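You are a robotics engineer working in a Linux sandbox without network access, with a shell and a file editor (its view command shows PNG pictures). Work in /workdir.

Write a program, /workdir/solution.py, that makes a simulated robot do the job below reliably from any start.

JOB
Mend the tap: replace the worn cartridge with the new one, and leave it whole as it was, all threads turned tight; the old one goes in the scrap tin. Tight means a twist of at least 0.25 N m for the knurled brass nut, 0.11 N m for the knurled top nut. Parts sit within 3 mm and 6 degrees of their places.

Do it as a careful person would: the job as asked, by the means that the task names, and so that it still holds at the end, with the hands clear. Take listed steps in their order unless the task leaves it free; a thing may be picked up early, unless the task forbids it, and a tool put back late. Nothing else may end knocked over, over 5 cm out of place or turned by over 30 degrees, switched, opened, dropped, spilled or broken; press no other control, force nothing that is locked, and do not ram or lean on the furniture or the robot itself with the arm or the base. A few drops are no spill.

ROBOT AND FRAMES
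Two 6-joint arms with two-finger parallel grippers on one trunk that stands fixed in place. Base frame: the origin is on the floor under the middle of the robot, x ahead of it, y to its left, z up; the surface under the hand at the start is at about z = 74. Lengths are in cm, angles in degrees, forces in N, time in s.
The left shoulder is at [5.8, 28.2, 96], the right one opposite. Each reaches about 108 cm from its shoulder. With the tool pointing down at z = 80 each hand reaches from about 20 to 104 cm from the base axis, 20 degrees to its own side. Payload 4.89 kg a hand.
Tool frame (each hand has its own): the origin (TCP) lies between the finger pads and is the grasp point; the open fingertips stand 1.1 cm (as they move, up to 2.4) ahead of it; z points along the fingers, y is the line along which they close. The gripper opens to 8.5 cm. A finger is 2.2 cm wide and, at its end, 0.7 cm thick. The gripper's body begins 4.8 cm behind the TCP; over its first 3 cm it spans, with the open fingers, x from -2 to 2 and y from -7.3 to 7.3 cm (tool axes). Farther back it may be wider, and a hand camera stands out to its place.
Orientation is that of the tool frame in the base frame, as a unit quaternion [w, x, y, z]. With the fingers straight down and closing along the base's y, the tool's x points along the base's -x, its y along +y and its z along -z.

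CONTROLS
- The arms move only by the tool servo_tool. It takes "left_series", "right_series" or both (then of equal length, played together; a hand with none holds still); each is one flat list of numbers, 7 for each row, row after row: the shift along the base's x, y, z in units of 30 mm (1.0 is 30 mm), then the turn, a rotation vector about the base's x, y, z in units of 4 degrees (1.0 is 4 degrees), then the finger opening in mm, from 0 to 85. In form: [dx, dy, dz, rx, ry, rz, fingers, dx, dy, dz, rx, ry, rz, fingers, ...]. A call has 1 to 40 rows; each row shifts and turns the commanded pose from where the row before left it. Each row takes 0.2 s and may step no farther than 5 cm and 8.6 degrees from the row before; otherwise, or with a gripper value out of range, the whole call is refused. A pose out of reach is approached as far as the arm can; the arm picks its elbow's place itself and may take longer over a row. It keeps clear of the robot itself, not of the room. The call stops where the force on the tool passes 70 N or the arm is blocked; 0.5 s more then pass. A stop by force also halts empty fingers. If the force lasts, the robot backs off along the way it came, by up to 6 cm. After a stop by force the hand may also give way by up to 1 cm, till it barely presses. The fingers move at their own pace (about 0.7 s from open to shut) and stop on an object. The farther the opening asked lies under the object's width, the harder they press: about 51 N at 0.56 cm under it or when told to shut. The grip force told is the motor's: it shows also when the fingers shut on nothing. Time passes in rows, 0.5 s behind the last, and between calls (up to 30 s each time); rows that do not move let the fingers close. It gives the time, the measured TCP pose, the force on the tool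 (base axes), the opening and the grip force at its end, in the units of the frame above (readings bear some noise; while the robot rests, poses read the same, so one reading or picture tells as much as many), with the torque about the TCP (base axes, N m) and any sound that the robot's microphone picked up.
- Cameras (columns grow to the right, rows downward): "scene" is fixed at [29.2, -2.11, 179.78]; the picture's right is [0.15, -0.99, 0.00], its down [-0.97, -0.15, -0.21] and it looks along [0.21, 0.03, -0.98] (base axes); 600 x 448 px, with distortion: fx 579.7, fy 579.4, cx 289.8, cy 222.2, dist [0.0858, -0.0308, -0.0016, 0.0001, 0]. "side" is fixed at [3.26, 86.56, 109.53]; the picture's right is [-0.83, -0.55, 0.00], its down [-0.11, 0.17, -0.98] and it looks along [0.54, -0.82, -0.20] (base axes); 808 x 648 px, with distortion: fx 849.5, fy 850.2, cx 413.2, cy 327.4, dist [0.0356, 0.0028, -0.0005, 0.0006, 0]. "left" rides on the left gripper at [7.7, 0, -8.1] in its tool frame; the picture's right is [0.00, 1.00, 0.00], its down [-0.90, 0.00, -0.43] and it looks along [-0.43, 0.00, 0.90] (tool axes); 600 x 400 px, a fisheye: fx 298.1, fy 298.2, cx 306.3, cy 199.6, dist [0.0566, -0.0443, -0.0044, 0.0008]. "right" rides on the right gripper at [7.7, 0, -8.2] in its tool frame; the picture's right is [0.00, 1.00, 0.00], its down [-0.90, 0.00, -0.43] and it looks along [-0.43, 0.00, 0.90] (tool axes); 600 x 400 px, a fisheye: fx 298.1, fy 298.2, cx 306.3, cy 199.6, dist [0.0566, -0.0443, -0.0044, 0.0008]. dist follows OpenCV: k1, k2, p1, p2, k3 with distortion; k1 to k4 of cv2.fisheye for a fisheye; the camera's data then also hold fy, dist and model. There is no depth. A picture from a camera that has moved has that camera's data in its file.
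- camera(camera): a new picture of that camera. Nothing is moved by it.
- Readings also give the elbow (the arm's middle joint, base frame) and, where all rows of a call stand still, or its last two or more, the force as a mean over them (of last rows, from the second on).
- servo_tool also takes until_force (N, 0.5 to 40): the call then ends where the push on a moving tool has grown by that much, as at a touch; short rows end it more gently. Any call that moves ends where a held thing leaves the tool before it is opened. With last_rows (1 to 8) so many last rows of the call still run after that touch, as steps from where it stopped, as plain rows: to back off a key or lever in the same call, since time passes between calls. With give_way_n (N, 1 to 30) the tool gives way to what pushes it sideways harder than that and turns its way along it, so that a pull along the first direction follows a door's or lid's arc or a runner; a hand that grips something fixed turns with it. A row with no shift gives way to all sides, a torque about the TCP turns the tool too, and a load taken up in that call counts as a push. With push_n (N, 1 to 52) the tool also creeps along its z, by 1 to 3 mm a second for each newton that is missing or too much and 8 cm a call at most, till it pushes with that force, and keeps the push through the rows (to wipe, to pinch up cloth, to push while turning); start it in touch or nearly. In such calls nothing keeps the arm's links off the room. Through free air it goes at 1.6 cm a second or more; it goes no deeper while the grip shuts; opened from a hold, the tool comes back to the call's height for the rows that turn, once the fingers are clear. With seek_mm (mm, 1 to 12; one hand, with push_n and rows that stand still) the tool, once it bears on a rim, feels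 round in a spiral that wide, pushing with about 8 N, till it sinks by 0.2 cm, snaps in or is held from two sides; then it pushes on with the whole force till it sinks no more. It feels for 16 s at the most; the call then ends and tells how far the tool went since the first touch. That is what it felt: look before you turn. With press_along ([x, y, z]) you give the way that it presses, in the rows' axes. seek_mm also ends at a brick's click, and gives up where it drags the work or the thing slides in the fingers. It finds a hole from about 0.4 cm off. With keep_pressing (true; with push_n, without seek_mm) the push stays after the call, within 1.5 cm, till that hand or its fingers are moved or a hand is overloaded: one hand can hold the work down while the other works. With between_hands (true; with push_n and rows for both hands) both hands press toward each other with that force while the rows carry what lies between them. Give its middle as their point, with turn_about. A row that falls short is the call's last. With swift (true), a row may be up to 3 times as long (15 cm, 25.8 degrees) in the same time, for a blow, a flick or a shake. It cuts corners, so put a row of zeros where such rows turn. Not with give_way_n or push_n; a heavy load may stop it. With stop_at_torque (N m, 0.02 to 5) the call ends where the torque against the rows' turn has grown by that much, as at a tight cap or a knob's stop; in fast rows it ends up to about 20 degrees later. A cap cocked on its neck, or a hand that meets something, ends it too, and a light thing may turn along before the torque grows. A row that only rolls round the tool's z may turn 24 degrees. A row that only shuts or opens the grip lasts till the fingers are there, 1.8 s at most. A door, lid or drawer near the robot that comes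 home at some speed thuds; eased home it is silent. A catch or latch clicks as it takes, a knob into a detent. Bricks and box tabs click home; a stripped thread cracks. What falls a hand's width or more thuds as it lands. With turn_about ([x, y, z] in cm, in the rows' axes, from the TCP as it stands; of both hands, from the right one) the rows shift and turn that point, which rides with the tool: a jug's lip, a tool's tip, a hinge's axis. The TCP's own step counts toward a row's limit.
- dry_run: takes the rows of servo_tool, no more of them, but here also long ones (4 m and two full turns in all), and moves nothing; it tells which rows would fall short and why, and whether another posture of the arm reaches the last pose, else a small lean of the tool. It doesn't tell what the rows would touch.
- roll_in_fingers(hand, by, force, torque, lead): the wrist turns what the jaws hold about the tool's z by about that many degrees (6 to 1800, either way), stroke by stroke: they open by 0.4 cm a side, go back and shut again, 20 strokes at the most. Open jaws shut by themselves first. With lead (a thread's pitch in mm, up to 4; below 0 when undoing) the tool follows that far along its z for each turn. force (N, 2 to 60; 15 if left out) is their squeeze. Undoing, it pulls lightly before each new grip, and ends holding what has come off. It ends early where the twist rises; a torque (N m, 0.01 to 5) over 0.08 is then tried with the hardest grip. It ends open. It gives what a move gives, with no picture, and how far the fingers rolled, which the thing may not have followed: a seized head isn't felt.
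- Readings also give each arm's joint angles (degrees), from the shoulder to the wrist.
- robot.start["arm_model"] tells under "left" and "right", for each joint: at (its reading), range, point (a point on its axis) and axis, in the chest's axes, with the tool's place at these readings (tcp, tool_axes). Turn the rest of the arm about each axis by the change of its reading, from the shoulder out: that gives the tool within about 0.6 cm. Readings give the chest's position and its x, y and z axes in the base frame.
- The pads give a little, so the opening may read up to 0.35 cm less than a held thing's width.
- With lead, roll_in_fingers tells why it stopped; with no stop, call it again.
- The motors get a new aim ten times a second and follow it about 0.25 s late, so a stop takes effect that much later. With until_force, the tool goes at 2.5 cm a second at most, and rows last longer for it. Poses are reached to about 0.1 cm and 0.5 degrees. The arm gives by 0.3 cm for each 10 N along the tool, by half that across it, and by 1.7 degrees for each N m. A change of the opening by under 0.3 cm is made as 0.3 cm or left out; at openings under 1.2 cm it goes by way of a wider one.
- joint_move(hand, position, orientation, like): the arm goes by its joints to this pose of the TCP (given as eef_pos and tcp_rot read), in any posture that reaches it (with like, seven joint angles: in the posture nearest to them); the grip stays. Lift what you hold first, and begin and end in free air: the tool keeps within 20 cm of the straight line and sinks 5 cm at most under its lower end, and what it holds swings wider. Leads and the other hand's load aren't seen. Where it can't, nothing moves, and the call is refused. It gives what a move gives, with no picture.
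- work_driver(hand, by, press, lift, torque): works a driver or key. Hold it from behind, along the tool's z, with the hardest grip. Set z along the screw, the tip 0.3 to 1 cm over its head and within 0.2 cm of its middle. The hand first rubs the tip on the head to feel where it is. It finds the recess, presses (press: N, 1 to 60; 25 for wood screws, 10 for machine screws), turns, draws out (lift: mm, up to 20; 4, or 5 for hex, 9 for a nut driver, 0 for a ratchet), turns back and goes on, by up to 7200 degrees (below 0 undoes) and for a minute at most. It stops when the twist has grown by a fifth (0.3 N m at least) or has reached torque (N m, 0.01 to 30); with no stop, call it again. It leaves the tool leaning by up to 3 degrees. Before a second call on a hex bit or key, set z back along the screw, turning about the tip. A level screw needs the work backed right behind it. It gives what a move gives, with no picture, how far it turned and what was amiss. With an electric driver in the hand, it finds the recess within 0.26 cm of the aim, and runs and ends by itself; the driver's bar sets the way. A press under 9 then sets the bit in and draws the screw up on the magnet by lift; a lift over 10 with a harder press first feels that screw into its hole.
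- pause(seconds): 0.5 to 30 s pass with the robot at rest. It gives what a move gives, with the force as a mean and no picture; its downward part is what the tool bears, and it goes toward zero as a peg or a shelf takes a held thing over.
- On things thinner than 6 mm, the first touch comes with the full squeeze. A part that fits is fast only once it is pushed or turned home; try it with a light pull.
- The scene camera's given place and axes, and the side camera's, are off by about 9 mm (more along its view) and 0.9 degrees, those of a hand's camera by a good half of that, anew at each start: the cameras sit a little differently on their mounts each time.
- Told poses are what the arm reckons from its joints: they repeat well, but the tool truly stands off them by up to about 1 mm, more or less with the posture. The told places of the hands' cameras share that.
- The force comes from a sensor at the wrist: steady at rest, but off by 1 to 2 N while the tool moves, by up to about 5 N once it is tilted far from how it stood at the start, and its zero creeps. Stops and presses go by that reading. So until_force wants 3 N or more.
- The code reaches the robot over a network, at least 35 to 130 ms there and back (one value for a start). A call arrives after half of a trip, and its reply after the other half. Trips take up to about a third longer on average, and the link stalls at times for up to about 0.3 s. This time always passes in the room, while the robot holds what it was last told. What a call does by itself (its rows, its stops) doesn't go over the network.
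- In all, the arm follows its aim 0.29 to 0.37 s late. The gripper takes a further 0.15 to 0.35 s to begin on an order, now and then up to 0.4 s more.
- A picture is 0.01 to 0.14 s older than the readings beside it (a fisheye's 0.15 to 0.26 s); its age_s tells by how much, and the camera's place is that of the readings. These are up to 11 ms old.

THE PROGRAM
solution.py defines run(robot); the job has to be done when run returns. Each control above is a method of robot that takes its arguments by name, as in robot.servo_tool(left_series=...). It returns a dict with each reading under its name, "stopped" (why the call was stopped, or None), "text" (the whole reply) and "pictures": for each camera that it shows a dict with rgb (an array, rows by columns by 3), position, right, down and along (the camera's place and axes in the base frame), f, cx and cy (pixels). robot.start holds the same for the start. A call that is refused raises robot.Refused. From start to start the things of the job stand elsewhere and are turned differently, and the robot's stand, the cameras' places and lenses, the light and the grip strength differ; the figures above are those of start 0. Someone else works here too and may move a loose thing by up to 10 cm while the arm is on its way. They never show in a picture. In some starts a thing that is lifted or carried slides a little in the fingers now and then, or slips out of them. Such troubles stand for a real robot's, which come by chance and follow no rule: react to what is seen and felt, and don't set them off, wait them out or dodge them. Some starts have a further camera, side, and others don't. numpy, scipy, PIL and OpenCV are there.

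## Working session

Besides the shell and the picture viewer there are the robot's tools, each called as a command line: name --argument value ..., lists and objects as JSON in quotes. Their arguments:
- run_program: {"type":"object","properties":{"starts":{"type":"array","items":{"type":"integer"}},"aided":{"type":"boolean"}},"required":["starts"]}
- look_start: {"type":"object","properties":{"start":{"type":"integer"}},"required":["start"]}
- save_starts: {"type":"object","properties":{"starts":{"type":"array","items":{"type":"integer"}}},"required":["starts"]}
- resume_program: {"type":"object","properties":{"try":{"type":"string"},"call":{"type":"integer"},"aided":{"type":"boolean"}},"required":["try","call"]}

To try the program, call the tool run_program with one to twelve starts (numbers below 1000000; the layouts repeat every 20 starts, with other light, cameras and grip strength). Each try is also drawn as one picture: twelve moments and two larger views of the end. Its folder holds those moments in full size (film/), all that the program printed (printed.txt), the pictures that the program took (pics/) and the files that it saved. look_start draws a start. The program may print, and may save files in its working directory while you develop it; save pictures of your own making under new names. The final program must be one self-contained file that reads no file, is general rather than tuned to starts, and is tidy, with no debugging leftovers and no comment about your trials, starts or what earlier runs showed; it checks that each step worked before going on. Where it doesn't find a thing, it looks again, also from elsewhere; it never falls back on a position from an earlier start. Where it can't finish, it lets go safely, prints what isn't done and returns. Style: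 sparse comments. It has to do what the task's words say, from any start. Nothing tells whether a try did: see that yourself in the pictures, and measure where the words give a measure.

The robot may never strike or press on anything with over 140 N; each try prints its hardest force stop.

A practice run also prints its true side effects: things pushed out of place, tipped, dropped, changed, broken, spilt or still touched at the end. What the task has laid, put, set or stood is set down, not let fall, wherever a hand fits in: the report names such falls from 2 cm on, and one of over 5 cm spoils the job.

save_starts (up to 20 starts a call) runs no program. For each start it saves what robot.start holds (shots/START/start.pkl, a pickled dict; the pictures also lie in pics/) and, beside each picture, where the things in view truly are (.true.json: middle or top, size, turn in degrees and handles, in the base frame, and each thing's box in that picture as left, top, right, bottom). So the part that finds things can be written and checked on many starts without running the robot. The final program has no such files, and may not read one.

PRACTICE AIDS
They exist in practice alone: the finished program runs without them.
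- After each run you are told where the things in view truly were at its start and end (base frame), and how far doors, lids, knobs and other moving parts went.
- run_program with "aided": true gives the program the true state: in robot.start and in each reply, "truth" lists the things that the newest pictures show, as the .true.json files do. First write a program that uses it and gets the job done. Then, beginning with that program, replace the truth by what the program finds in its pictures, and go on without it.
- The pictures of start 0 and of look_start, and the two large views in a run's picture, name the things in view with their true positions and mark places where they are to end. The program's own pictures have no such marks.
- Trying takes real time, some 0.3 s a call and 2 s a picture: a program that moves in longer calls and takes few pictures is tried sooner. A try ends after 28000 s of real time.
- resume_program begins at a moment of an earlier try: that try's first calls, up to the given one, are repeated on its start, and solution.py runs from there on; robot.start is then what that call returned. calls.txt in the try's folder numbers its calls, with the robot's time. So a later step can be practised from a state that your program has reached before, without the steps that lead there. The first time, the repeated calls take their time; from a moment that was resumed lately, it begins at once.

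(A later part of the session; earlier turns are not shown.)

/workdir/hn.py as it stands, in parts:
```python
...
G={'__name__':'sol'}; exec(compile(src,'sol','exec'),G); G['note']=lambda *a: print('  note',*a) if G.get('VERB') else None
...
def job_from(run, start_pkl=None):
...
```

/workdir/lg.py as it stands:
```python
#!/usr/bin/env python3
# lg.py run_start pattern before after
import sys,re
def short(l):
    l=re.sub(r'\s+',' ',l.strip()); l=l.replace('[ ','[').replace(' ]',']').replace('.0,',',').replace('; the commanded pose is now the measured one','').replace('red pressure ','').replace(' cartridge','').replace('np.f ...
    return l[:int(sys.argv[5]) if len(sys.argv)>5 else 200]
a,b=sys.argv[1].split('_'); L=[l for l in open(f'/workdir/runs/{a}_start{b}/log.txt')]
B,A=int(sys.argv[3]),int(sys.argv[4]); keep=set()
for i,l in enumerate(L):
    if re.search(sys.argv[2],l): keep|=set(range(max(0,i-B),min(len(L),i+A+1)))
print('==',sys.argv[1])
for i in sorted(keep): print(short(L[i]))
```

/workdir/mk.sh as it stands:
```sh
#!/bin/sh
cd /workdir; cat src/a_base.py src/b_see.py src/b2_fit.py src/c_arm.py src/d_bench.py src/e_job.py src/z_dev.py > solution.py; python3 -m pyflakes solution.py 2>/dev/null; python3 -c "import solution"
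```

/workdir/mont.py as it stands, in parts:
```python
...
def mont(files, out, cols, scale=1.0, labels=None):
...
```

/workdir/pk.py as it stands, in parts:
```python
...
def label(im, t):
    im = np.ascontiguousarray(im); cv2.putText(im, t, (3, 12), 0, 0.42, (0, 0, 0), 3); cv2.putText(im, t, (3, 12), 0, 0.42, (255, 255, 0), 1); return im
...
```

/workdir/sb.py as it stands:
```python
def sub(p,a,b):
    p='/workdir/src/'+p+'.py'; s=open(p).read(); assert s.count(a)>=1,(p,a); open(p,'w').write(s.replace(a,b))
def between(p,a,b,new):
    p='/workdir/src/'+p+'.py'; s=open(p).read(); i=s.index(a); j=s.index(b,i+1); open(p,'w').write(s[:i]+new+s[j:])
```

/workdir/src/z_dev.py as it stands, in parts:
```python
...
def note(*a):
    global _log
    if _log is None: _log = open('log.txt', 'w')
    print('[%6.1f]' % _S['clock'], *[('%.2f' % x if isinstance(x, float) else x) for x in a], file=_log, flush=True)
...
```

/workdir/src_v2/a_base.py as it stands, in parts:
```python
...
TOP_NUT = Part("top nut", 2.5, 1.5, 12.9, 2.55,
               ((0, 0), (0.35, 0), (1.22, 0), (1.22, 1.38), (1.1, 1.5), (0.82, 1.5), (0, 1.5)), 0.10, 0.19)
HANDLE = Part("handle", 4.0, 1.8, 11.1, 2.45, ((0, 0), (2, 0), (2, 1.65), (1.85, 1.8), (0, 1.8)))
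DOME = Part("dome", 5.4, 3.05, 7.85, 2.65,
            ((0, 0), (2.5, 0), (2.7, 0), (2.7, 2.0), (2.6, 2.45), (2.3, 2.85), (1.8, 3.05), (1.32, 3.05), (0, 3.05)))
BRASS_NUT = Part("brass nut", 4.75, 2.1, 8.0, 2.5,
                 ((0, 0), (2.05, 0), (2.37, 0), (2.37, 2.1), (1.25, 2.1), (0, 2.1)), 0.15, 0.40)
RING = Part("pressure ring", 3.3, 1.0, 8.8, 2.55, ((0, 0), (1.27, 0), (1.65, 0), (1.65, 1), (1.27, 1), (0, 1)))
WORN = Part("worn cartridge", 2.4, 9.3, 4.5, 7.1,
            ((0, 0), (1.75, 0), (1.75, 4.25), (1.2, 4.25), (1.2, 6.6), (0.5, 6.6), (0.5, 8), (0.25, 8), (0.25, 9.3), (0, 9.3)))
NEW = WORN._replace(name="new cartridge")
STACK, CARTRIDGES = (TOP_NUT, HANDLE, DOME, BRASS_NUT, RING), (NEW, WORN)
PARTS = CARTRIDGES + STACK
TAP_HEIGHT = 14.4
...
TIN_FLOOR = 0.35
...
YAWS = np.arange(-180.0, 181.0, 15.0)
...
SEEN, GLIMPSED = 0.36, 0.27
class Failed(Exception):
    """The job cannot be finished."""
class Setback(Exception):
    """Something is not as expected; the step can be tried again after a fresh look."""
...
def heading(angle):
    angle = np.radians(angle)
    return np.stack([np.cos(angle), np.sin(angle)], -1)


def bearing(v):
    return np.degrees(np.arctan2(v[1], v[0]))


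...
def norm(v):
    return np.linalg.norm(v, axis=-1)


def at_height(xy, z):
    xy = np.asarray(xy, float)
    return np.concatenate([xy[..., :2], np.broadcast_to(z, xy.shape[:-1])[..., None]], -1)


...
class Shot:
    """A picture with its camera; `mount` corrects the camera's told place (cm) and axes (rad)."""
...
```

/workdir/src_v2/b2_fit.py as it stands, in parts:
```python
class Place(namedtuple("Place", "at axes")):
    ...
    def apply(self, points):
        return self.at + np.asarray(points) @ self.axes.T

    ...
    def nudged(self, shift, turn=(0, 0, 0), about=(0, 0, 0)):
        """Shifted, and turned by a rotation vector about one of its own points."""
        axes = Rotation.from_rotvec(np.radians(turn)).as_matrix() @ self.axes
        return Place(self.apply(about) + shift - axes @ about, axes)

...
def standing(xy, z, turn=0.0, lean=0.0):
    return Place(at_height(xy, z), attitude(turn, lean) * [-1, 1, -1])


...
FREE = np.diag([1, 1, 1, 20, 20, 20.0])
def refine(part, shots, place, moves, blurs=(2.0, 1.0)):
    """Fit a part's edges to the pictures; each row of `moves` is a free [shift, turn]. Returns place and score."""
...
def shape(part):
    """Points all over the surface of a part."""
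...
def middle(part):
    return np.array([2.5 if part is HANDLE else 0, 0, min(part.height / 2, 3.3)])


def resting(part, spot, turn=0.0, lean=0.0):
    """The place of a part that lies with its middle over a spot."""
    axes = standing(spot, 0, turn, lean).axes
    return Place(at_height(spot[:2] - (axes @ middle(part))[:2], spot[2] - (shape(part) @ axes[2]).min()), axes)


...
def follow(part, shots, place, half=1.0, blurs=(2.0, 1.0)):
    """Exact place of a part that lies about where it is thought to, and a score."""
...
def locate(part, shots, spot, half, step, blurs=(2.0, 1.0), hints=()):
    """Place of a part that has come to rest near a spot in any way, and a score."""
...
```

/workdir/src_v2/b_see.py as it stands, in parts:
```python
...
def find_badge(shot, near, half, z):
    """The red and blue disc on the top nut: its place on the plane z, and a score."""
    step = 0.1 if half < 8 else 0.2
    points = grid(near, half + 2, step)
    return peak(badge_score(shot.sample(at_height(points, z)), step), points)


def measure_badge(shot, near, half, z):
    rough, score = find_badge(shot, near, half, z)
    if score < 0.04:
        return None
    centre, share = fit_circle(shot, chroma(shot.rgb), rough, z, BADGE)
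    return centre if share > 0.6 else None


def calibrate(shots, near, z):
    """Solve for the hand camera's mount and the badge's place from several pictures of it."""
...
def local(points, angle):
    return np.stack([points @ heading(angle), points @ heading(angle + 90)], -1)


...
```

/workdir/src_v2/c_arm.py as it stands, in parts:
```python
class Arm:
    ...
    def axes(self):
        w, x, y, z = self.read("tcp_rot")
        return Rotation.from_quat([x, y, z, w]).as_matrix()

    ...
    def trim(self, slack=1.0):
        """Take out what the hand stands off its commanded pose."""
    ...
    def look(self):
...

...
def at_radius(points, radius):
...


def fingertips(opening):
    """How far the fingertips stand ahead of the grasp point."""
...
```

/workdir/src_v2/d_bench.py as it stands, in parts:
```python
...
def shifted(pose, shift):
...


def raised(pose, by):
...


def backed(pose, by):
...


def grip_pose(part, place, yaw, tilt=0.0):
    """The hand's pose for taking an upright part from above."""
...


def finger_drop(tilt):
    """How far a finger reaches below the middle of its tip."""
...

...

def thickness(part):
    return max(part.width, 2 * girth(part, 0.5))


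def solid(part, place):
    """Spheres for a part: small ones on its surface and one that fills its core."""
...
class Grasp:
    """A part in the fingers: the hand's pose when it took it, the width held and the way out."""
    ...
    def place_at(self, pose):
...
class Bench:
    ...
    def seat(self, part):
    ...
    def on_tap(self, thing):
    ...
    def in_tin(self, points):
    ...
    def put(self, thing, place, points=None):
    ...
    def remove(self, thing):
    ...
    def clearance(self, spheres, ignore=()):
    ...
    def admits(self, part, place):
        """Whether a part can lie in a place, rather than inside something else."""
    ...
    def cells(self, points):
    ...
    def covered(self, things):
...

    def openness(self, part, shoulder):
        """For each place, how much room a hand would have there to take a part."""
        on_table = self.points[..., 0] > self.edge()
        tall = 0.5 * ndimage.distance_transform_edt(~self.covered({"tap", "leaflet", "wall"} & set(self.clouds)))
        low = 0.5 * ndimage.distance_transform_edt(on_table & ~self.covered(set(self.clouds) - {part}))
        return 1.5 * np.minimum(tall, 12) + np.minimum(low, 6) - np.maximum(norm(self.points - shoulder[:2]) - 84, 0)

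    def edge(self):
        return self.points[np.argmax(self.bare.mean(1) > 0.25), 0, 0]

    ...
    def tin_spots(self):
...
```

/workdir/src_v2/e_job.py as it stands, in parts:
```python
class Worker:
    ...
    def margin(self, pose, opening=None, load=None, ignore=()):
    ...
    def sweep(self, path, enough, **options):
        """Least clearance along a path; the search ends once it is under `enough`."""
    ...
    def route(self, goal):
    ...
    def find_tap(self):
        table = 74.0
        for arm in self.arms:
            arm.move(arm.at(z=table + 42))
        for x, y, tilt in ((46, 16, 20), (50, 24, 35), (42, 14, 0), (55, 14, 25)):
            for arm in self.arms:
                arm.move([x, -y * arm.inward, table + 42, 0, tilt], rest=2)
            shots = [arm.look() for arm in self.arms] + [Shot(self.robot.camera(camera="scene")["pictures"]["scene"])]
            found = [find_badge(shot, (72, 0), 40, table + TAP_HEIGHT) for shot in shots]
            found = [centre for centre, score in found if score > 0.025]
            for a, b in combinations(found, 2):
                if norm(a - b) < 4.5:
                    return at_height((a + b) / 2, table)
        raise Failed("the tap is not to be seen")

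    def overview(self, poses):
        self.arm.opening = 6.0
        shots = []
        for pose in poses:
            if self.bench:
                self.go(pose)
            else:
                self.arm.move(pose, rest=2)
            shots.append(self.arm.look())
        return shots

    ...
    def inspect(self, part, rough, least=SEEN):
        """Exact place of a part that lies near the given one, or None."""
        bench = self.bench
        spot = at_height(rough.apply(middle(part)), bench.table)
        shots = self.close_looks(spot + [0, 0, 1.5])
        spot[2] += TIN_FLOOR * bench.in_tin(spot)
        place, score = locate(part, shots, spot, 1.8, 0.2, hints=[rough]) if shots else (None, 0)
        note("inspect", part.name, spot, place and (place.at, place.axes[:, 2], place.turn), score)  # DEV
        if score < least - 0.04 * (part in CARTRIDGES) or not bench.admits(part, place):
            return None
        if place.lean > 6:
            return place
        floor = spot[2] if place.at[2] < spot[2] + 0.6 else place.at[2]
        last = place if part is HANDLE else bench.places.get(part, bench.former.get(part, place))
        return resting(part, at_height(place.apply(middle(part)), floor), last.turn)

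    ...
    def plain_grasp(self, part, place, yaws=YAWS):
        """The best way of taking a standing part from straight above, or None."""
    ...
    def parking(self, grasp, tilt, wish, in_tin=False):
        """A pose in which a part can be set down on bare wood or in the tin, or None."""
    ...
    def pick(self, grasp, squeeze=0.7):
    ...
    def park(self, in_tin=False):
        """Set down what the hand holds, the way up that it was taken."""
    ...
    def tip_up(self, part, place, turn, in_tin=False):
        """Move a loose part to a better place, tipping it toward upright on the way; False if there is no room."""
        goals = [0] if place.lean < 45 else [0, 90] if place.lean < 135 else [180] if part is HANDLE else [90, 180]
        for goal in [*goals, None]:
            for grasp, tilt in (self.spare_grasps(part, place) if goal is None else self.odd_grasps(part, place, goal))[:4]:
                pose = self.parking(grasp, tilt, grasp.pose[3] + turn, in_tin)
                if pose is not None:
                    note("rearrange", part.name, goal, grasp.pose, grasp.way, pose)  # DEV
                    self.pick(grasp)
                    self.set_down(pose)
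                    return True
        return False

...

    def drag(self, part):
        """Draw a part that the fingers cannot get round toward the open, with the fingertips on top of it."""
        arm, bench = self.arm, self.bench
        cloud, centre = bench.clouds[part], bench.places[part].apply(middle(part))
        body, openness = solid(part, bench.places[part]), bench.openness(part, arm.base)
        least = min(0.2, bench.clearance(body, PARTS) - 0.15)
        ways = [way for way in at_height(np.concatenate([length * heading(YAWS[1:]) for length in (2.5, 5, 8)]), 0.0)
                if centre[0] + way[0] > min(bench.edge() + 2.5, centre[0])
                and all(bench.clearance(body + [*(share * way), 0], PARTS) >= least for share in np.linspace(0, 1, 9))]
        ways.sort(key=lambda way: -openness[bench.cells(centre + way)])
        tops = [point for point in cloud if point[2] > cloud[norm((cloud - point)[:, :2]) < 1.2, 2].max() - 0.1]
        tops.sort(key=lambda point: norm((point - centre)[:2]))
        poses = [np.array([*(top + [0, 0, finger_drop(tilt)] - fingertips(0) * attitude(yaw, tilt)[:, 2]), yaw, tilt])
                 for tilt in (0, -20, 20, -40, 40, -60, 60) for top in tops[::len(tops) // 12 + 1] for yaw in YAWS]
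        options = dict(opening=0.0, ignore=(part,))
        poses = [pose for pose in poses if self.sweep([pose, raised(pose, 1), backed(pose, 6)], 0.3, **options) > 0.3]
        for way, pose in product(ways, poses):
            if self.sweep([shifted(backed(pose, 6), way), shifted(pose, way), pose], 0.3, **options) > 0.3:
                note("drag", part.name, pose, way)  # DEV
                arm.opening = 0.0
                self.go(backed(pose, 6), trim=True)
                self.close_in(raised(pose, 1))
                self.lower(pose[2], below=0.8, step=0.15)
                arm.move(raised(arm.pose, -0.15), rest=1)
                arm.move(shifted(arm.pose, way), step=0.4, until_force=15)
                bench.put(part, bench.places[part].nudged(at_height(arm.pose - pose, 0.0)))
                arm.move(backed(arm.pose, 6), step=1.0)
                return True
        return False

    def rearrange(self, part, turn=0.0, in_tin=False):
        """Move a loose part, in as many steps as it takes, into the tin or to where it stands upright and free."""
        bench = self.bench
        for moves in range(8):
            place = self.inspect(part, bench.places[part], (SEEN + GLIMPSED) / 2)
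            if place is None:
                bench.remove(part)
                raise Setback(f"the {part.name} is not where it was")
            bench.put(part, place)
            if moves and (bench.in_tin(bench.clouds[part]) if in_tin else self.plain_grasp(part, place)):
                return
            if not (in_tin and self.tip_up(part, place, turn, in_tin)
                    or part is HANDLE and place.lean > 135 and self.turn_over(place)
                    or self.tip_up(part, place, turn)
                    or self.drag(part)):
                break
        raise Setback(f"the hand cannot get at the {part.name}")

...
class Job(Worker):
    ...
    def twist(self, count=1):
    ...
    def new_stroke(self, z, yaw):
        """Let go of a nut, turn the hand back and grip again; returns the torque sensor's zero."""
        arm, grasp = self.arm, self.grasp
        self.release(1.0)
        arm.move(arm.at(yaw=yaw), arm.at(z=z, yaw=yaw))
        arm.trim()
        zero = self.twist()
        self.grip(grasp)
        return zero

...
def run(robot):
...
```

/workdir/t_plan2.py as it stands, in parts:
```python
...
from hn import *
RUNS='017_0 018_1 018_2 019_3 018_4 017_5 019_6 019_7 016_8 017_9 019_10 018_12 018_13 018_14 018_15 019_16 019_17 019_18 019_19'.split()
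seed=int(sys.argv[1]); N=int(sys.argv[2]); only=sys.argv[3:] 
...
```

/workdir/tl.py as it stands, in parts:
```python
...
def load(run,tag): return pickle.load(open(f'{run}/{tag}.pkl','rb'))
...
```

```bash
cd /workdir && cat > cl.py <<'E'
# loader for clean runs (pics/*.png + json)
from hn import *
import json
def clean(run):
    a,b=run.split('_'); out=[]
    for f in sorted(glob.glob(f'/workdir/runs/{a}_start{b}/pics/*.png')):
        if 'scene' in f or 'side' in f or '/000_' in f: continue
        d=json.load(open(f[:-4]+'.json')); d['rgb']=cv2.imread(f)[...,::-1].copy(); d['file']=f.split('/')[-1]; out.append(d)
    return out
def calib(ds,tap):
    shots=[Shot(d) for d in ds[2:15]]
    return calibrate(shots,np.array(tap,float),74+TAP_HEIGHT)
E
python3 - <<'E'
from cl import *
ds=clean('027_206'); print([d['file'][:3] for d in ds]); print({k:v for k,v in ds[0].items() if k!='rgb'})
mount,tap=calib(ds,(83,-2,74)); print(mount,tap)
ims=[pk.label(d['rgb'].copy(),d['file']) for d in ds[-13:-1]]
pk.mont([cv2.resize(i,None,fx=.6,fy=.6) for i in ims],4)
E
```

```text
['006', '007', '011', '012', '016', '017', '021', '022', '027', '029', '031', '034', '036', '039', '041', '043', '046', '048', '051', '053', '055', '063', '065', '067', '135', '137', '139', '155', '158', '160', '176', '178', '181', '243', '245', '247', '263', '265', '267', '280', '283', '285', '287', '289', '291', '293', '295', '304', '324', '326', '328', '331', '337', '343', '345', '348', '350', '358', '415', '417', '419', '421', '428', '444', '447', '449', '451', '460', '466', '469', '471', '473', '480', '542', '544', '546']
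{'position': [35.95, -16.09, 120.78], 'right': [-0.0035, 1.0, 0.0021], 'down': [0.701, 0.001, 0.7131], 'along': [0.7131, 0.004, -0.701], 'f': 298.1, 'cx': 306.3, 'cy': 199.6, 'fy': 298.2, 'dist': [0.0566, -0.0443, -0.0044, 0.0008], 'model': 'fisheye', 'age_s': 0.232, 'file': '006_right.png'}
[-0.8   0.93  0.6   0.01  0.01  0.02] [83.06 -2.12]
```

View /workdir/v/m.png

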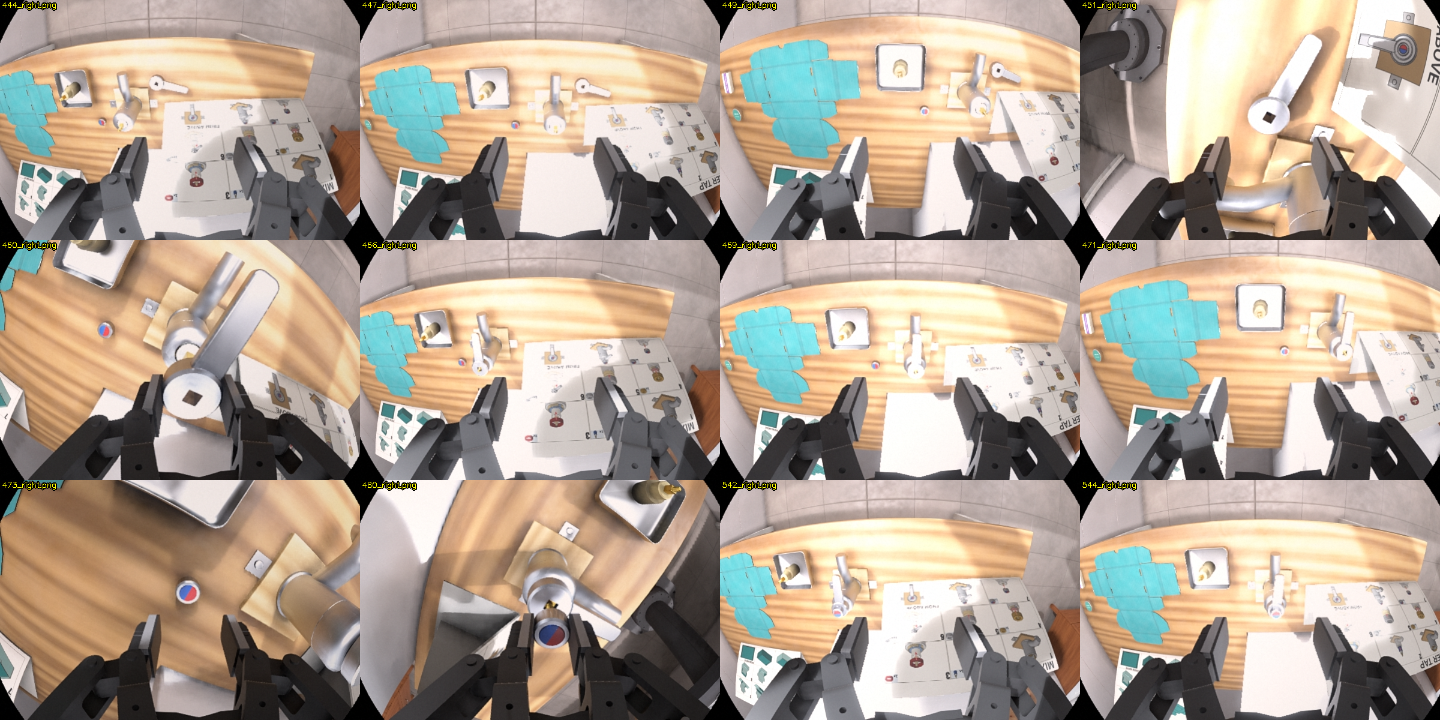

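```bash
cd /workdir && python3 - <<'E'
from cl import *
import json
for s in range(200,210):
    fs=sorted(glob.glob(f'runs/027_start{s}/pics/*.png')); fs=[f for f in fs if '/000_' not in f]
    last=max(i for i,f in enumerate(fs) if 'scene' in f); out=[]
    for f in fs[:last+1]:
        d=json.load(open(f[:-4]+'.json')); d['rgb']=cv2.imread(f)[...,::-1].copy()
        c,sc=find_badge(Shot(d),(72,0),40,74+TAP_HEIGHT); out.append('%s(%.0f,%.0f) %.3f'%(f.split('_')[-1][0],*c,sc))
    print(s,' '.join(out))
ds=clean('027_206')
mount,tap=calib(ds[6:],(83,-2,74)); print(mount,tap)
D={d['file'][:3]:Shot(d,mount) for d in ds}
p,s=locate(HANDLE,[D['447'],D['449'],D['444']],np.array([77,11,74.]),3,0.3); print(p.at,p.turn,s)
p,s=follow(HANDLE,[D['451']],resting(HANDLE,at_height(p.apply(middle(HANDLE)),74),p.turn),1.6); print(p.at,p.turn,s)
q=standing(tap,74+18.2-2.45,180)
p,s=refine(HANDLE,[D['460']],q,FREE[[2,5]]); print(p.at,p.turn,s)
p,s=refine(HANDLE,[D['460']],q,FREE[[0,1,2,5]]); print(p.at,p.turn,s)
p,s=refine(HANDLE,[D['466'],D['469'],D['471']],standing(tap,74+11.1,180),FREE[[2,5]]); print(p.at,p.turn,s)
p,s=refine(HANDLE,[D['480']],standing(tap,74+11.1,180),FREE[[2,5]]); print(p.at,p.turn,s)
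fs=[f for f in sorted(glob.glob(f'runs/027_start206/pics/*.png')) if '/000_' not in f][:12]
pk.mont([pk.label(cv2.resize(cv2.imread(f)[...,::-1],(420,280)),f[-14:]) for f in fs],3)
E
```

```text
200 r(58,3) 0.130 l(58,3) 0.168 s(57,4) 0.058
201 r(83,-7) 0.040 l(103,24) 0.005 s(84,-7) 0.150
202 r(81,7) 0.003 l(83,7) 0.100 s(82,6) 0.116
203 r(84,8) 0.040 l(84,8) 0.116 s(84,10) 0.147
204 r(58,-7) 0.144 l(58,-7) 0.159 s(58,-4) 0.180
205 r(75,-5) 0.001 l(82,8) 0.094 s(84,9) 0.175
206 r(81,-2) 0.026 l(77,33) 0.021 s(75,11) 0.025 r(96,21) 0.012 l(83,-3) 0.076 s(75,12) 0.022 r(81,-2) 0.018 l(84,-3) 0.051 s(76,12) 0.025 r(81,-2) 0.038 l(83,-3) 0.076 s(75,12) 0.024
207 r(82,7) 0.052 l(82,8) 0.072 s(83,6) 0.052
208 r(68,7) 0.108 l(68,9) 0.179 s(67,8) 0.101
209 r(83,8) 0.061 l(83,8) 0.117 s(82,9) 0.107
[-0.48  0.84  0.12 -0.01  0.   -0.  ] [83.   -1.97]
[76.41  5.51 73.87] 75.15876387165913 0.5503489258370419
[76.38  5.49 74.  ] 75.17877932475305 0.5353316273285289
[83.   -1.94 89.63] -179.45831540934742 0.4733018220005469
[83.02 -1.93 89.6 ] -179.68431685846656 0.48822805977378814
[83.   -1.94 85.18] -179.30510673522951 0.37493517587681885
[83.   -1.9  85.21] -178.50857162475586 0.34138301591528664
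```

View /workdir/v/m.png

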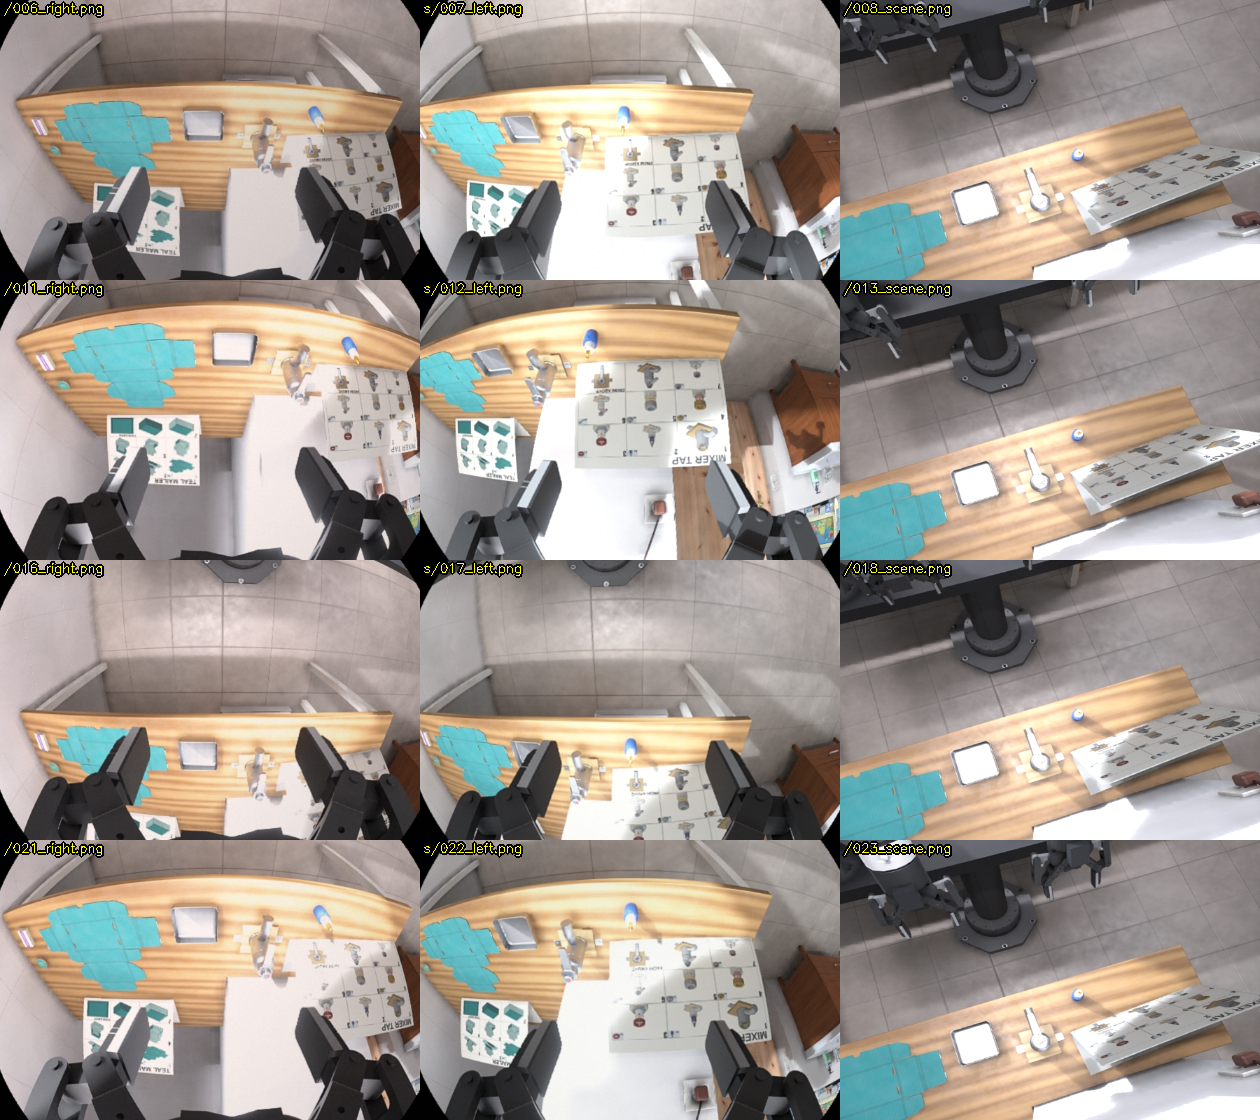

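```bash
cd /workdir && python3 lg.py 022_0 'drag' 1 1 230; python3 lg.py 022_13 'drag' 1 1 230 | grep -v STEP; cat src/z_scen.py; python3 - <<'E'
from cl import *
for s in range(200,210):
    ds=clean(f'027_{s}'); fs=sorted(glob.glob(f'runs/027_start{s}/pics/*scene.png')); n=2*(len(fs)-1)
    import re
    t={200:(58,3),201:(83,-7),204:(58,-7),206:(83,-2),208:(68,8)}.get(s,(83,8))
    shots=[Shot(d) for d in ds[n:n+13]]
    print(s,[ '%.2f%s'%(find_badge(x,t,2.5,88.4)[1], '' if measure_badge(x,t,2.5,88.4) is not None else 'x') for x in shots])
E
```

```text
== 022_0
[203.2] set down handle [62.43 -5.59 76.41 120. 0.] 0.03
[206.3] STEP drag top
[210.6] pic 025_overview [44.52 19.03 112.07 -0.12 4.93] handle(62.6, -8.8, 74.9, 2, 0)
[231.1] inspect top nut [68.52 -3.59 73.96] (([68.55, -3.57, 73.94]), ([-0.04, -0.02, 1.]), (-0.13393522478103842)) 0.56
[231.1] drag top nut [68.82 -3.29 77.86 -105. 0.] [-4. -6.93 0.]
[256.6] drag ok True
[256.6] STEP drag handle
[261.0] pic 032_overview [44.53 19.01 112.01 -0.01 5.16] top nut(65.4, -8.8, 74.8, -108, 0)
[302.3] inspect handle [62.52 -8.09 73.96] (([62.5 , -5.56, 73.96]), ([0. , -0.01, 1.]), (-88.19865506860897)) 0.47
[302.3] drag handle [62.56 -7.42 78.16 -135. 0.] [2.07 -7.73 0.]
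[333.1] drag ok True
[333.1] STEP invert
== 022_13
[181.6] set down handle [86.35 1.13 76.45 -90. 0.] -0.04
[189.0] pic 025_overview [64.58 28.96 112.11 -0.1 5.04] handle(87.2, 4.1, 74.9, 165, 0)
[208.3] inspect top nut [70.5 23.05 74.] (([70.55, 23.16, 73.98]), ([-0.02, -0.01, 1.]), (-0.4360939452705806)) 0.61
[208.3] drag top nut [70.54 23.15 77.9 -165. 0.] [-5.66 5.66 0.]
[236.1] drag ok True
[241.4] pic 032_overview [64.74 28.94 111.9 0.01 4.93] top nut(65.3, 28.3, 74.8, -150, 0)
[260.7] inspect handle [87. 3.55 74.] (([86.34, 0.98, 73.95]), ([-0.01, 0.03, 1.]), (74.91036095369203)) 0.52
[260.7] drag handle [86.81 2.79 78.2 -135. 0.] [-3.54 -3.54 0.]
[286.8] drag ok True
def _steps(self):
    def off(part):
        self.pull_off(part); self.is_handy = lambda part, place: bool(self.hub_grasps(place)); self.park(); del self.is_handy
    def invert(part):
        note('invert ok', self.turn_over(self.inspect(part, self.bench.places[part]))); self.bench.remove(part)
    return [("survey", self.survey), ("a", self.take_off, TOP_NUT), ("b", off, HANDLE), ("invert", invert, HANDLE), ("fit handle", self.put_on, HANDLE)]
Job.steps = _steps
200 ['0.16', '0.14', '0.16', '0.18', '0.11', '0.19', '0.18', '0.21', '0.21', '0.23', '0.15', '0.15', '0.16']
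201 ['0.13', '0.06', '0.15', '0.15', '0.10', '0.19', '0.23', '0.22', '0.21', '0.22', '0.18', '0.16', '0.21']
202 ['0.13', '0.14', '0.16', '0.17', '0.12', '0.18', '0.19', '0.22', '0.22', '0.22', '0.16', '0.16', '0.18']
203 ['0.18', '0.14', '0.16', '0.17', '0.12', '0.16', '0.19', '0.18', '0.18', '0.21', '0.12', '0.18', '0.19']
204 ['0.18', '0.10', '0.12', '0.16', '0.10', '0.16', '0.24', '0.24', '0.24', '0.25', '0.18', '0.19', '0.21']
205 ['0.11', '0.15', '0.18', '0.20', '0.14', '0.18', '0.20', '0.22', '0.22', '0.22', '0.16', '0.16', '0.18']
206 ['0.12', '0.06', '0.07', '0.15', '0.05', '0.12', '0.19', '0.24', '0.24', '0.11x', '0.16', '0.14', '0.17']
207 ['0.16', '0.11', '0.14', '0.19', '0.07', '0.20', '0.25', '0.26', '0.27', '0.24', '0.18', '0.19', '0.24']
208 ['0.16', '0.14', '0.16', '0.17', '0.12', '0.19', '0.16', '0.19', '0.18', '0.21', '0.15', '0.13', '0.13']
209 ['0.19', '0.14', '0.15', '0.17', '0.12', '0.17', '0.19', '0.18', '0.18', '0.21', '0.15', '0.17', '0.18']
```

```bash
cd /workdir && python3 - <<'E'
from sb import *
between('e_job','        for x, y, tilt in ((46, 16, 20)','    def overview','''        found, pairs = [], []
        for x, y, tilt in ((46, 16, 20), (50, 24, 35), (55, 14, 25), (42, 14, 0)):
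            for arm in self.arms:
                arm.move([x, -y * arm.inward, table + 42, 0, tilt], rest=2)
            shots = [arm.look() for arm in self.arms]
            if not found:
                shots.append(Shot(self.robot.camera(camera="scene")["pictures"]["scene"]))
            found += [find_badge(shot, (72, 0), 40, table + TAP_HEIGHT) for shot in shots]
            pairs = [((a + b) / 2, first * second) for (a, first), (b, second) in combinations(found, 2)
                     if norm(a - b) < 4.5 and min(first, second) > 0.012]
            if any(score > 0.0025 for _, score in pairs):
                break
        if not pairs:
            raise Failed("the tap is not to be seen")
        return at_height(max(pairs, key=lambda pair: pair[1])[0], table)

''')
sub('e_job','''        place, score = locate(part, shots, spot, 1.8, 0.2, hints=[rough]) if shots else (None, 0)
''','''        place, score = locate(part, shots, spot, 1.8, 0.2, hints=[rough]) if shots else (None, 0)
        if shots and score < 0.45:
            farther, better = locate(part, shots, spot, 5.4, 0.3)
            if better > max(score + 0.03, SEEN) and bench.admits(part, farther):
                place, score = farther, better
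''')
between('e_job','    def drag(self, part):','    def rearrange','''    def make_room(self, part):
        """Move away a loose part that lies close to this one; False if there is none to be had."""
        bench = self.bench
        for other in bench.neighbours(part, 5.0):
            if self.take(other):
                bench.reserve(bench.places[part].apply(middle(part)), 9.0)
                self.park()
                return True
        return False

    def stroke(self, poses, way, opening, part):
        """The first of the poses that the hand can get into, and move some way from; or None."""
        for pose in poses:
            end = shifted(pose, way)
            if (self.sweep([pose, backed(pose, 6)], 0.2, opening=opening) > 0.2
                    and self.sweep([backed(end, 6), end, pose], 0.3, opening=opening, ignore=(part,)) > 0.3):
                return pose
        return None

    def shove(self, part, way):
        """Push a part along the table with the shut fingers behind it; False if there is no room for that."""
        arm, place = self.arm, self.bench.places[part]
        for tips, gap in push_points(part, place, way):
            travel = way * (1 + gap / norm(way))
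            pose = self.stroke(fingertip_poses([tips], 0.0), travel, 0.0, part)
            if pose is not None:
                note("shove", part.name, place.at, place.axes[:, 2], pose, way, gap)  # DEV
                arm.opening = 0.0
                self.go(backed(pose, 6), trim=True)
                self.close_in(pose)
                arm.move(shifted(pose, travel), step=0.4, until_force=10)
                return True
        return False

    def drag(self, part, way):
        """Draw a part along the table with the fingertips on top of it; False if there is no room for that."""
        arm, place = self.arm, self.bench.places[part]
        tops, opening = drag_points(part, place)
        pose = self.stroke(fingertip_poses(tops + [0, 0, 0.8], opening), way, opening, part)
        if pose is None:
            return False
        note("drag", part.name, place.at, place.axes[:, 2], pose, way)  # DEV
        arm.opening = opening
        self.go(backed(pose, 6), trim=True)
        self.close_in(pose)
        self.lower(pose[2] - 0.8, below=0.8, step=0.15)
        arm.move(raised(arm.pose, -0.1), rest=1)
        arm.move(shifted(arm.pose, way), step=0.4, until_force=15)
        return True

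    def slide_out(self, part):
        """Slide a part that the fingers cannot get round toward the open; False if that cannot be done."""
        bench = self.bench
        place, options = bench.places[part], []
        for gain, way in bench.escapes(part, self.arm.base):
            rolls = 45 < place.lean < 135 and abs(way @ place.axes[:, 2]) < 0.9 * norm(way)
            options += [(gain, self.shove, way), (gain * (0.15 if rolls else 0.9), self.drag, way)]
        for _, method, way in sorted(options, key=lambda option: -option[0]):
            if method(part, way):
                bench.put(part, place.nudged(0.7 * way))
                self.arm.move(backed(self.arm.pose, 6), step=1.0)
                return True
        return False

''')
sub('e_job','''                    or self.drag(part)):''','''                    or self.make_room(part) or self.slide_out(part)):''')
sub('d_bench','''def thickness(part):''','''def fingertip_poses(points, opening):
    """Poses of the hand with the lowest edge of its fingertips at one of the points, the most upright first."""
    for tilt, point, yaw in product((0, -25, 25, -45, 45, -60, 60), points, sorted(YAWS[::2], key=abs)):
        yield backed(np.array([*point[:2], point[2] + finger_drop(tilt), yaw, tilt]), fingertips(opening))


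def push_points(part, place, way):
    """Points behind a part from which to push it some way, the most central first, each with its gap to the part."""
    points, centre = place.apply(shape(part)), place.apply(middle(part))
    ahead, aside = local((points - centre)[:, :2], bearing(way)).T
    floor, long = points[:, 2].min(), part is HANDLE or (part in CARTRIDGES and place.lean > 45)
    for offset, gap in product((0, -1.5, 1.5, -3, 3, -4.5, 4.5) if long else [0], (0.4, 1.2, 2.1)):
        band = np.abs(aside - offset) < 0.5
        if band.any():
            xy = centre[:2] + (ahead[band].min() - 1.1 - gap) * heading(bearing(way)) + offset * heading(bearing(way) + 90)
            yield at_height(xy, floor + np.clip(0.4 * (points[band, 2].max() - floor) - 0.2, 0.3, 1.1)), gap


def drag_points(part, place):
    """Points on top of a part by which to draw it, the most central first, and the opening that spans its hole."""
    points, centre = place.apply(shape(part)), place.apply(middle(part))
    lying = 45 < place.lean < 135
    if part in CARTRIDGES and not lying:
        return np.zeros((0, 3)), 0.0
    if part in (DOME, BRASS_NUT, RING) and not lying:
        return at_height([centre], points[:, 2].max()), 2.0 * (part is RING or place.lean < 90)
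    tops = [point for point in points if point[2] > points[norm((points - point)[:, :2]) < 1.2, 2].max() - 0.1]
    tops.sort(key=lambda point: norm((point - centre)[:2]))
    return np.array(tops[::len(tops) // 8 + 1]), 0.0


def thickness(part):''')
between('d_bench','    def openness(self, part, shoulder):','    def edge(self):','''    def reserve(self, spot, radius):
        """Keep a patch free until the bench is next looked over."""
        self.bare &= norm(self.points - spot[:2]) > radius

    def neighbours(self, part, within):
        """The loose parts on the bare bench that come close to this one, the nearest first."""
        tree = cKDTree(self.clouds[part][:, :2])
        gaps = {other: tree.query(cloud[:, :2])[0].min() for other, cloud in self.clouds.items()
                if other in PARTS and other is not part and not self.on_tap(other) and not self.in_tin(cloud)}
        return sorted((other for other in gaps if gaps[other] < within), key=gaps.get)

    def openness(self, part, shoulder):
        """For each place, how much room a hand would have there to take a part."""
        on_table = self.points[..., 0] > self.edge()
        tall = 0.5 * ndimage.distance_transform_edt(~self.covered({"tap", "leaflet", "wall"} & set(self.clouds)))
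        low = 0.5 * ndimage.distance_transform_edt(on_table & ~self.covered(set(self.clouds) - {part}))
        return 1.5 * np.minimum(tall, 12) + np.minimum(low, 6) - np.maximum(norm(self.points - shoulder[:2]) - 84, 0)

    def escapes(self, part, shoulder):
        """Free ways along the table that bring a part more into the open, each with what it gains."""
        centre, body = self.places[part].apply(middle(part)), solid(part, self.places[part])
        openness, least = self.openness(part, shoulder), min(0.2, self.clearance(body, (part,)) - 0.15)
        ways = at_height(np.concatenate([length * heading(YAWS[1:]) for length in (2.5, 5, 8)]), 0.0)
        gains = openness[self.cells(centre + ways)] - openness[self.cells(centre)] + 1.0
        return [(gain, way) for gain, way in zip(gains, ways)
                if gain > 0 and centre[0] + way[0] > min(self.edge() + 3.5, centre[0])
                and all(self.clearance(body + [*(share * way), 0], (part,)) >= least for share in np.linspace(0, 1, 9))]

''')
sub('e_job','''        arm.trim()
        zero = self.twist()
''','''        arm.trim()
        if grasp.part is TOP_NUT: self.snap("stroke", grasp.part)  # DEV
        zero = self.twist()
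''')
E
./mk.sh; cat > t_plan.py <<'E'
# offline: random resting places, is there a plan to get the part upright and handy?
import sys, time
from hn import *
RUNS='017_0 018_1 018_2 019_3 018_4 017_5 019_6 019_7 016_8 017_9 019_10 018_12 018_13 018_14 018_15 019_16 019_17 019_18 019_19'.split()
seed=int(sys.argv[1]); N=int(sys.argv[2]); only=sys.argv[3:] 
rng=np.random.default_rng(seed); log=[]
class Sim(Job):
    def snap(s,*a): pass
    def inspect(s,part,place,least=0): return resting(part,at_height(place.apply(middle(part)),s.bench.table+TIN_FLOOR*s.bench.in_tin(place.at)),place.turn) if place.lean<6 else place
    def go(s,goal,trim=False):
        if s.margin(goal)<0.1: raise Setback('no room')
        s.route(goal); s.arm.pose=np.array(goal,float)
    def check_grip(s): pass
    def close_in(s,*p): s.arm.pose=np.array(p[-1])
    def lower(s,z,*a,**k): s.arm.pose[2]=z; return 0.0
    def take(s,part,yaws=YAWS):
        g=s.plain_grasp(part,s.bench.places[part],yaws)
        if g: log.append('clear'); s.pick(g)
        return bool(g)
def fake(arm):
    def move(*g,**k): arm.pose=np.array(g[-1],float)
    arm.move=move; arm.send=lambda *a,**k:None
G['note']=lambda *a: log.append(a[0]+(str(a[2]) if a[0]=='rearrange' else '')) if a[0]!='set down' else 0
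for run in RUNS[seed%2::2]:
    job,_=job_from(run); job.__class__=Sim; b=job.bench; fake(job.arm); job.arm.pose=job.view_poses[1].copy()
    for part in STACK:
        g=Grasp(part,b.places[part],grip_pose(part,b.places[part],15)); b.remove(part); b.put(part,g.place_at(job.parking(g,0,15)))
    b.remove(WORN); b.put(WORN,standing(b.tin_spots()[0],b.table+TIN_FLOOR))
    base=dict(b.places); bare=b.bare.copy()
    for k in range(N):
        part=PARTS[rng.integers(7)]; b.bare=bare.copy()
        if only and part.name.split()[0] not in only: part=[p for p in PARTS if p.name.split()[0]==only[0]][0]
        for p in PARTS: b.put(p,base[p])
        b.remove(part)
        if part is not WORN and part is not NEW: b.put(NEW,b.seat(NEW))
        while True:
            lean=90 if part in CARTRIDGES else rng.choice([0,180,180,90] if part not in (HANDLE,RING) else [0,180] if part is HANDLE else [0,0,90])
            xy=b.tap[:2]+rng.normal(0,9,2); z=b.table+TIN_FLOOR*b.in_tin(at_height(xy,74))
            if np.abs(xy-b.tap[:2]).max()<4.3: z=b.table+0.9
            pl=resting(part,at_height(xy,z),rng.uniform(-180,180),lean); pts=pl.apply(shape(part))
            if b.clearance(at_radius(pts+[0,0,0.25*(z>74.5)],0.0))>0.22 and abs(pts[:,0]-b.tap[0]).max()<17.3: break
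        b.put(part,pl); log.clear(); t=time.time(); res='loop'; job.arm.pose=job.view_poses[1].copy(); job.grasp=None; job.arm.loaded=False
        try:
            for i in range(6):
                if (b.in_tin(b.clouds[part]) if part is WORN else job.plain_grasp(part,b.places[part])): res='ok'; break
                job.arm.pose=job.view_poses[1].copy(); job.rearrange(part,0,part is WORN)
        except Setback as e: res=str(e)
        print(run,part.name,'lean',lean,(xy-b.tap[:2]).round(1),round(pl.turn),log,res,'%.0fs'%(time.time()-t),flush=True)
E
cat > ps.py <<'E'
import sys,re,collections
C=collections.defaultdict(collections.Counter); T=[]
for f in sys.argv[1:]:
  for l in open(f):
    m=re.match(r'(\S+) (.*) lean (\d+) \[(.*?)\] (-?\d+) (\[.*\]) (.*) (\d+)s',l)
    if not m: print('?',l); continue
    k=(m[2],m[3]); ok=m[7]=='ok'; T.append(int(m[8]))
    C[k][' '.join([w for w in ('clear','shove','drag') if w in m[6]]+['ok' if ok else 'FAIL'])]+=1
S=sum(C.values(),collections.Counter()); print(S.most_common(), sum(v for k,v in S.items() if 'ok' in k)/sum(S.values()), 'tmax',sorted(T)[-5:])
E
python3 ps.py p10.txt p11.txt; (timeout 560 python3 t_plan.py 10 22 > q10.txt 2>&1 &) ; timeout 560 python3 t_plan.py 11 22 > q11.txt 2>&1; python3 ps.py q10.txt q11.txt
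```

```text
[('ok', 250), ('drag ok', 95), ('FAIL', 46), ('drag FAIL', 20)] 0.8394160583941606 tmax [35, 38, 39, 41, 59]
[('ok', 109), ('FAIL', 24), ('drag ok', 10), ('shove ok', 7), ('shove drag FAIL', 7), ('clear FAIL', 5), ('clear drag ok', 5), ('clear ok', 4), ('drag FAIL', 3), ('clear shove ok', 3), ('clear drag FAIL', 2), ('shove FAIL', 2), ('clear shove drag FAIL', 1), ('shove drag ok', 1), ('clear shove drag ok', 1)] 0.7608695652173914 tmax [22, 25, 29, 32, 33]
```

```bash
cd /workdir && cat > pc.py <<'E'
import sys,re
def load(fs):
    D={}
    for f in fs:
        for l in open(f):
            m=re.match(r'(\S+ .* lean \d+ \[.*?\] -?\d+) (\[.*\]) (.*) (\d+)s',l)
            if m: D[m[1]]=(m[2].replace("'set down', ",'').replace(", 'set down'",'').replace("'",'').replace('rearrange','r'),m[3],m[4])
    return D
A=load(sys.argv[1].split(',')); B=load(sys.argv[2].split(','))
both=[k for k in B if k in A]; print(len(both), sum(A[k][1]=='ok' for k in both), sum(B[k][1]=='ok' for k in both))
for k in both:
    if (A[k][1]=='ok')!=(B[k][1]=='ok'): print(k, A[k][0][:40],A[k][1][:12],'->',B[k][0][:60],B[k][1][:22],B[k][2])
E
python3 pc.py p10.txt,p11.txt q10.txt,q11.txt
```

```text
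184 149 140
017_0 handle lean 0 [-3.1  4.2] -112 [drag, drag] ok -> [clear, clear, clear, clear, clear, clear, clear, clear] the hand cannot get at 5
018_2 brass nut lean 180 [4.4 7.3] 22 [drag, drag, drag, drag, r180, r90, r0] ok -> [] the hand cannot get at 1
018_2 brass nut lean 0 [7.5 2.4] 148 [drag, r0] ok -> [] the hand cannot get at 3
018_2 new cartridge lean 90 [ 3.2 11.4] 145 [drag, drag, drag, drag, r90, r0] ok -> [] the hand cannot get at 18
018_4 worn cartridge lean 90 [-2.7 12.1] -79 [drag, drag, r90] ok -> [clear, clear, drag] the hand cannot get at 6
018_4 brass nut lean 0 [-2.9 10.2] -70 [drag, drag] ok -> [clear] the hand cannot get at 2
019_6 pressure ring lean 0 [7.  9.5] 49 [drag, r0] ok -> [] the hand cannot get at 3
018_1 worn cartridge lean 90 [11.4  5.5] 9 [drag, rNone] ok -> [drag] the hand cannot get at 1
018_1 brass nut lean 90 [1.3 9.4] 175 [] the hand can -> [drag, rNone, r0] ok 2
019_3 worn cartridge lean 90 [6.6 7.1] 4 [drag, rNone] ok -> [clear, drag, drag, clear, shove, drag, shove, drag] the hand cannot get at 15
019_3 handle lean 180 [5.2 9.7] -56 [drag, drag, drag, drag, drag, r180, fli ok -> [drag, drag, clear, drag, drag, drag, drag, r180] the hand cannot get at 29
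019_3 brass nut lean 0 [ 14.7 -22.2] 135 [drag, r0] ok -> [] the hand cannot get at 2
017_5 pressure ring lean 0 [-8.3  0.8] 138 [] the hand can -> [clear, r0] ok 3
017_5 pressure ring lean 0 [8.1 0.9] 30 [drag, r0] ok -> [] the hand cannot get at 4
017_5 worn cartridge lean 90 [  6.6 -11.3] 109 [drag, drag, drag, drag, drag, drag, dra the hand can -> [shove, r90, r90] ok 6
019_7 worn cartridge lean 90 [12.9 -0.5] 122 [drag, r90] ok -> [drag, shove, drag, shove, shove, shove, shove, shove] the hand cannot get at 3
019_7 pressure ring lean 90 [ 2.  -3.2] 107 [] the hand can -> [shove, clear, drag, r90, r90, r0] ok 16
```

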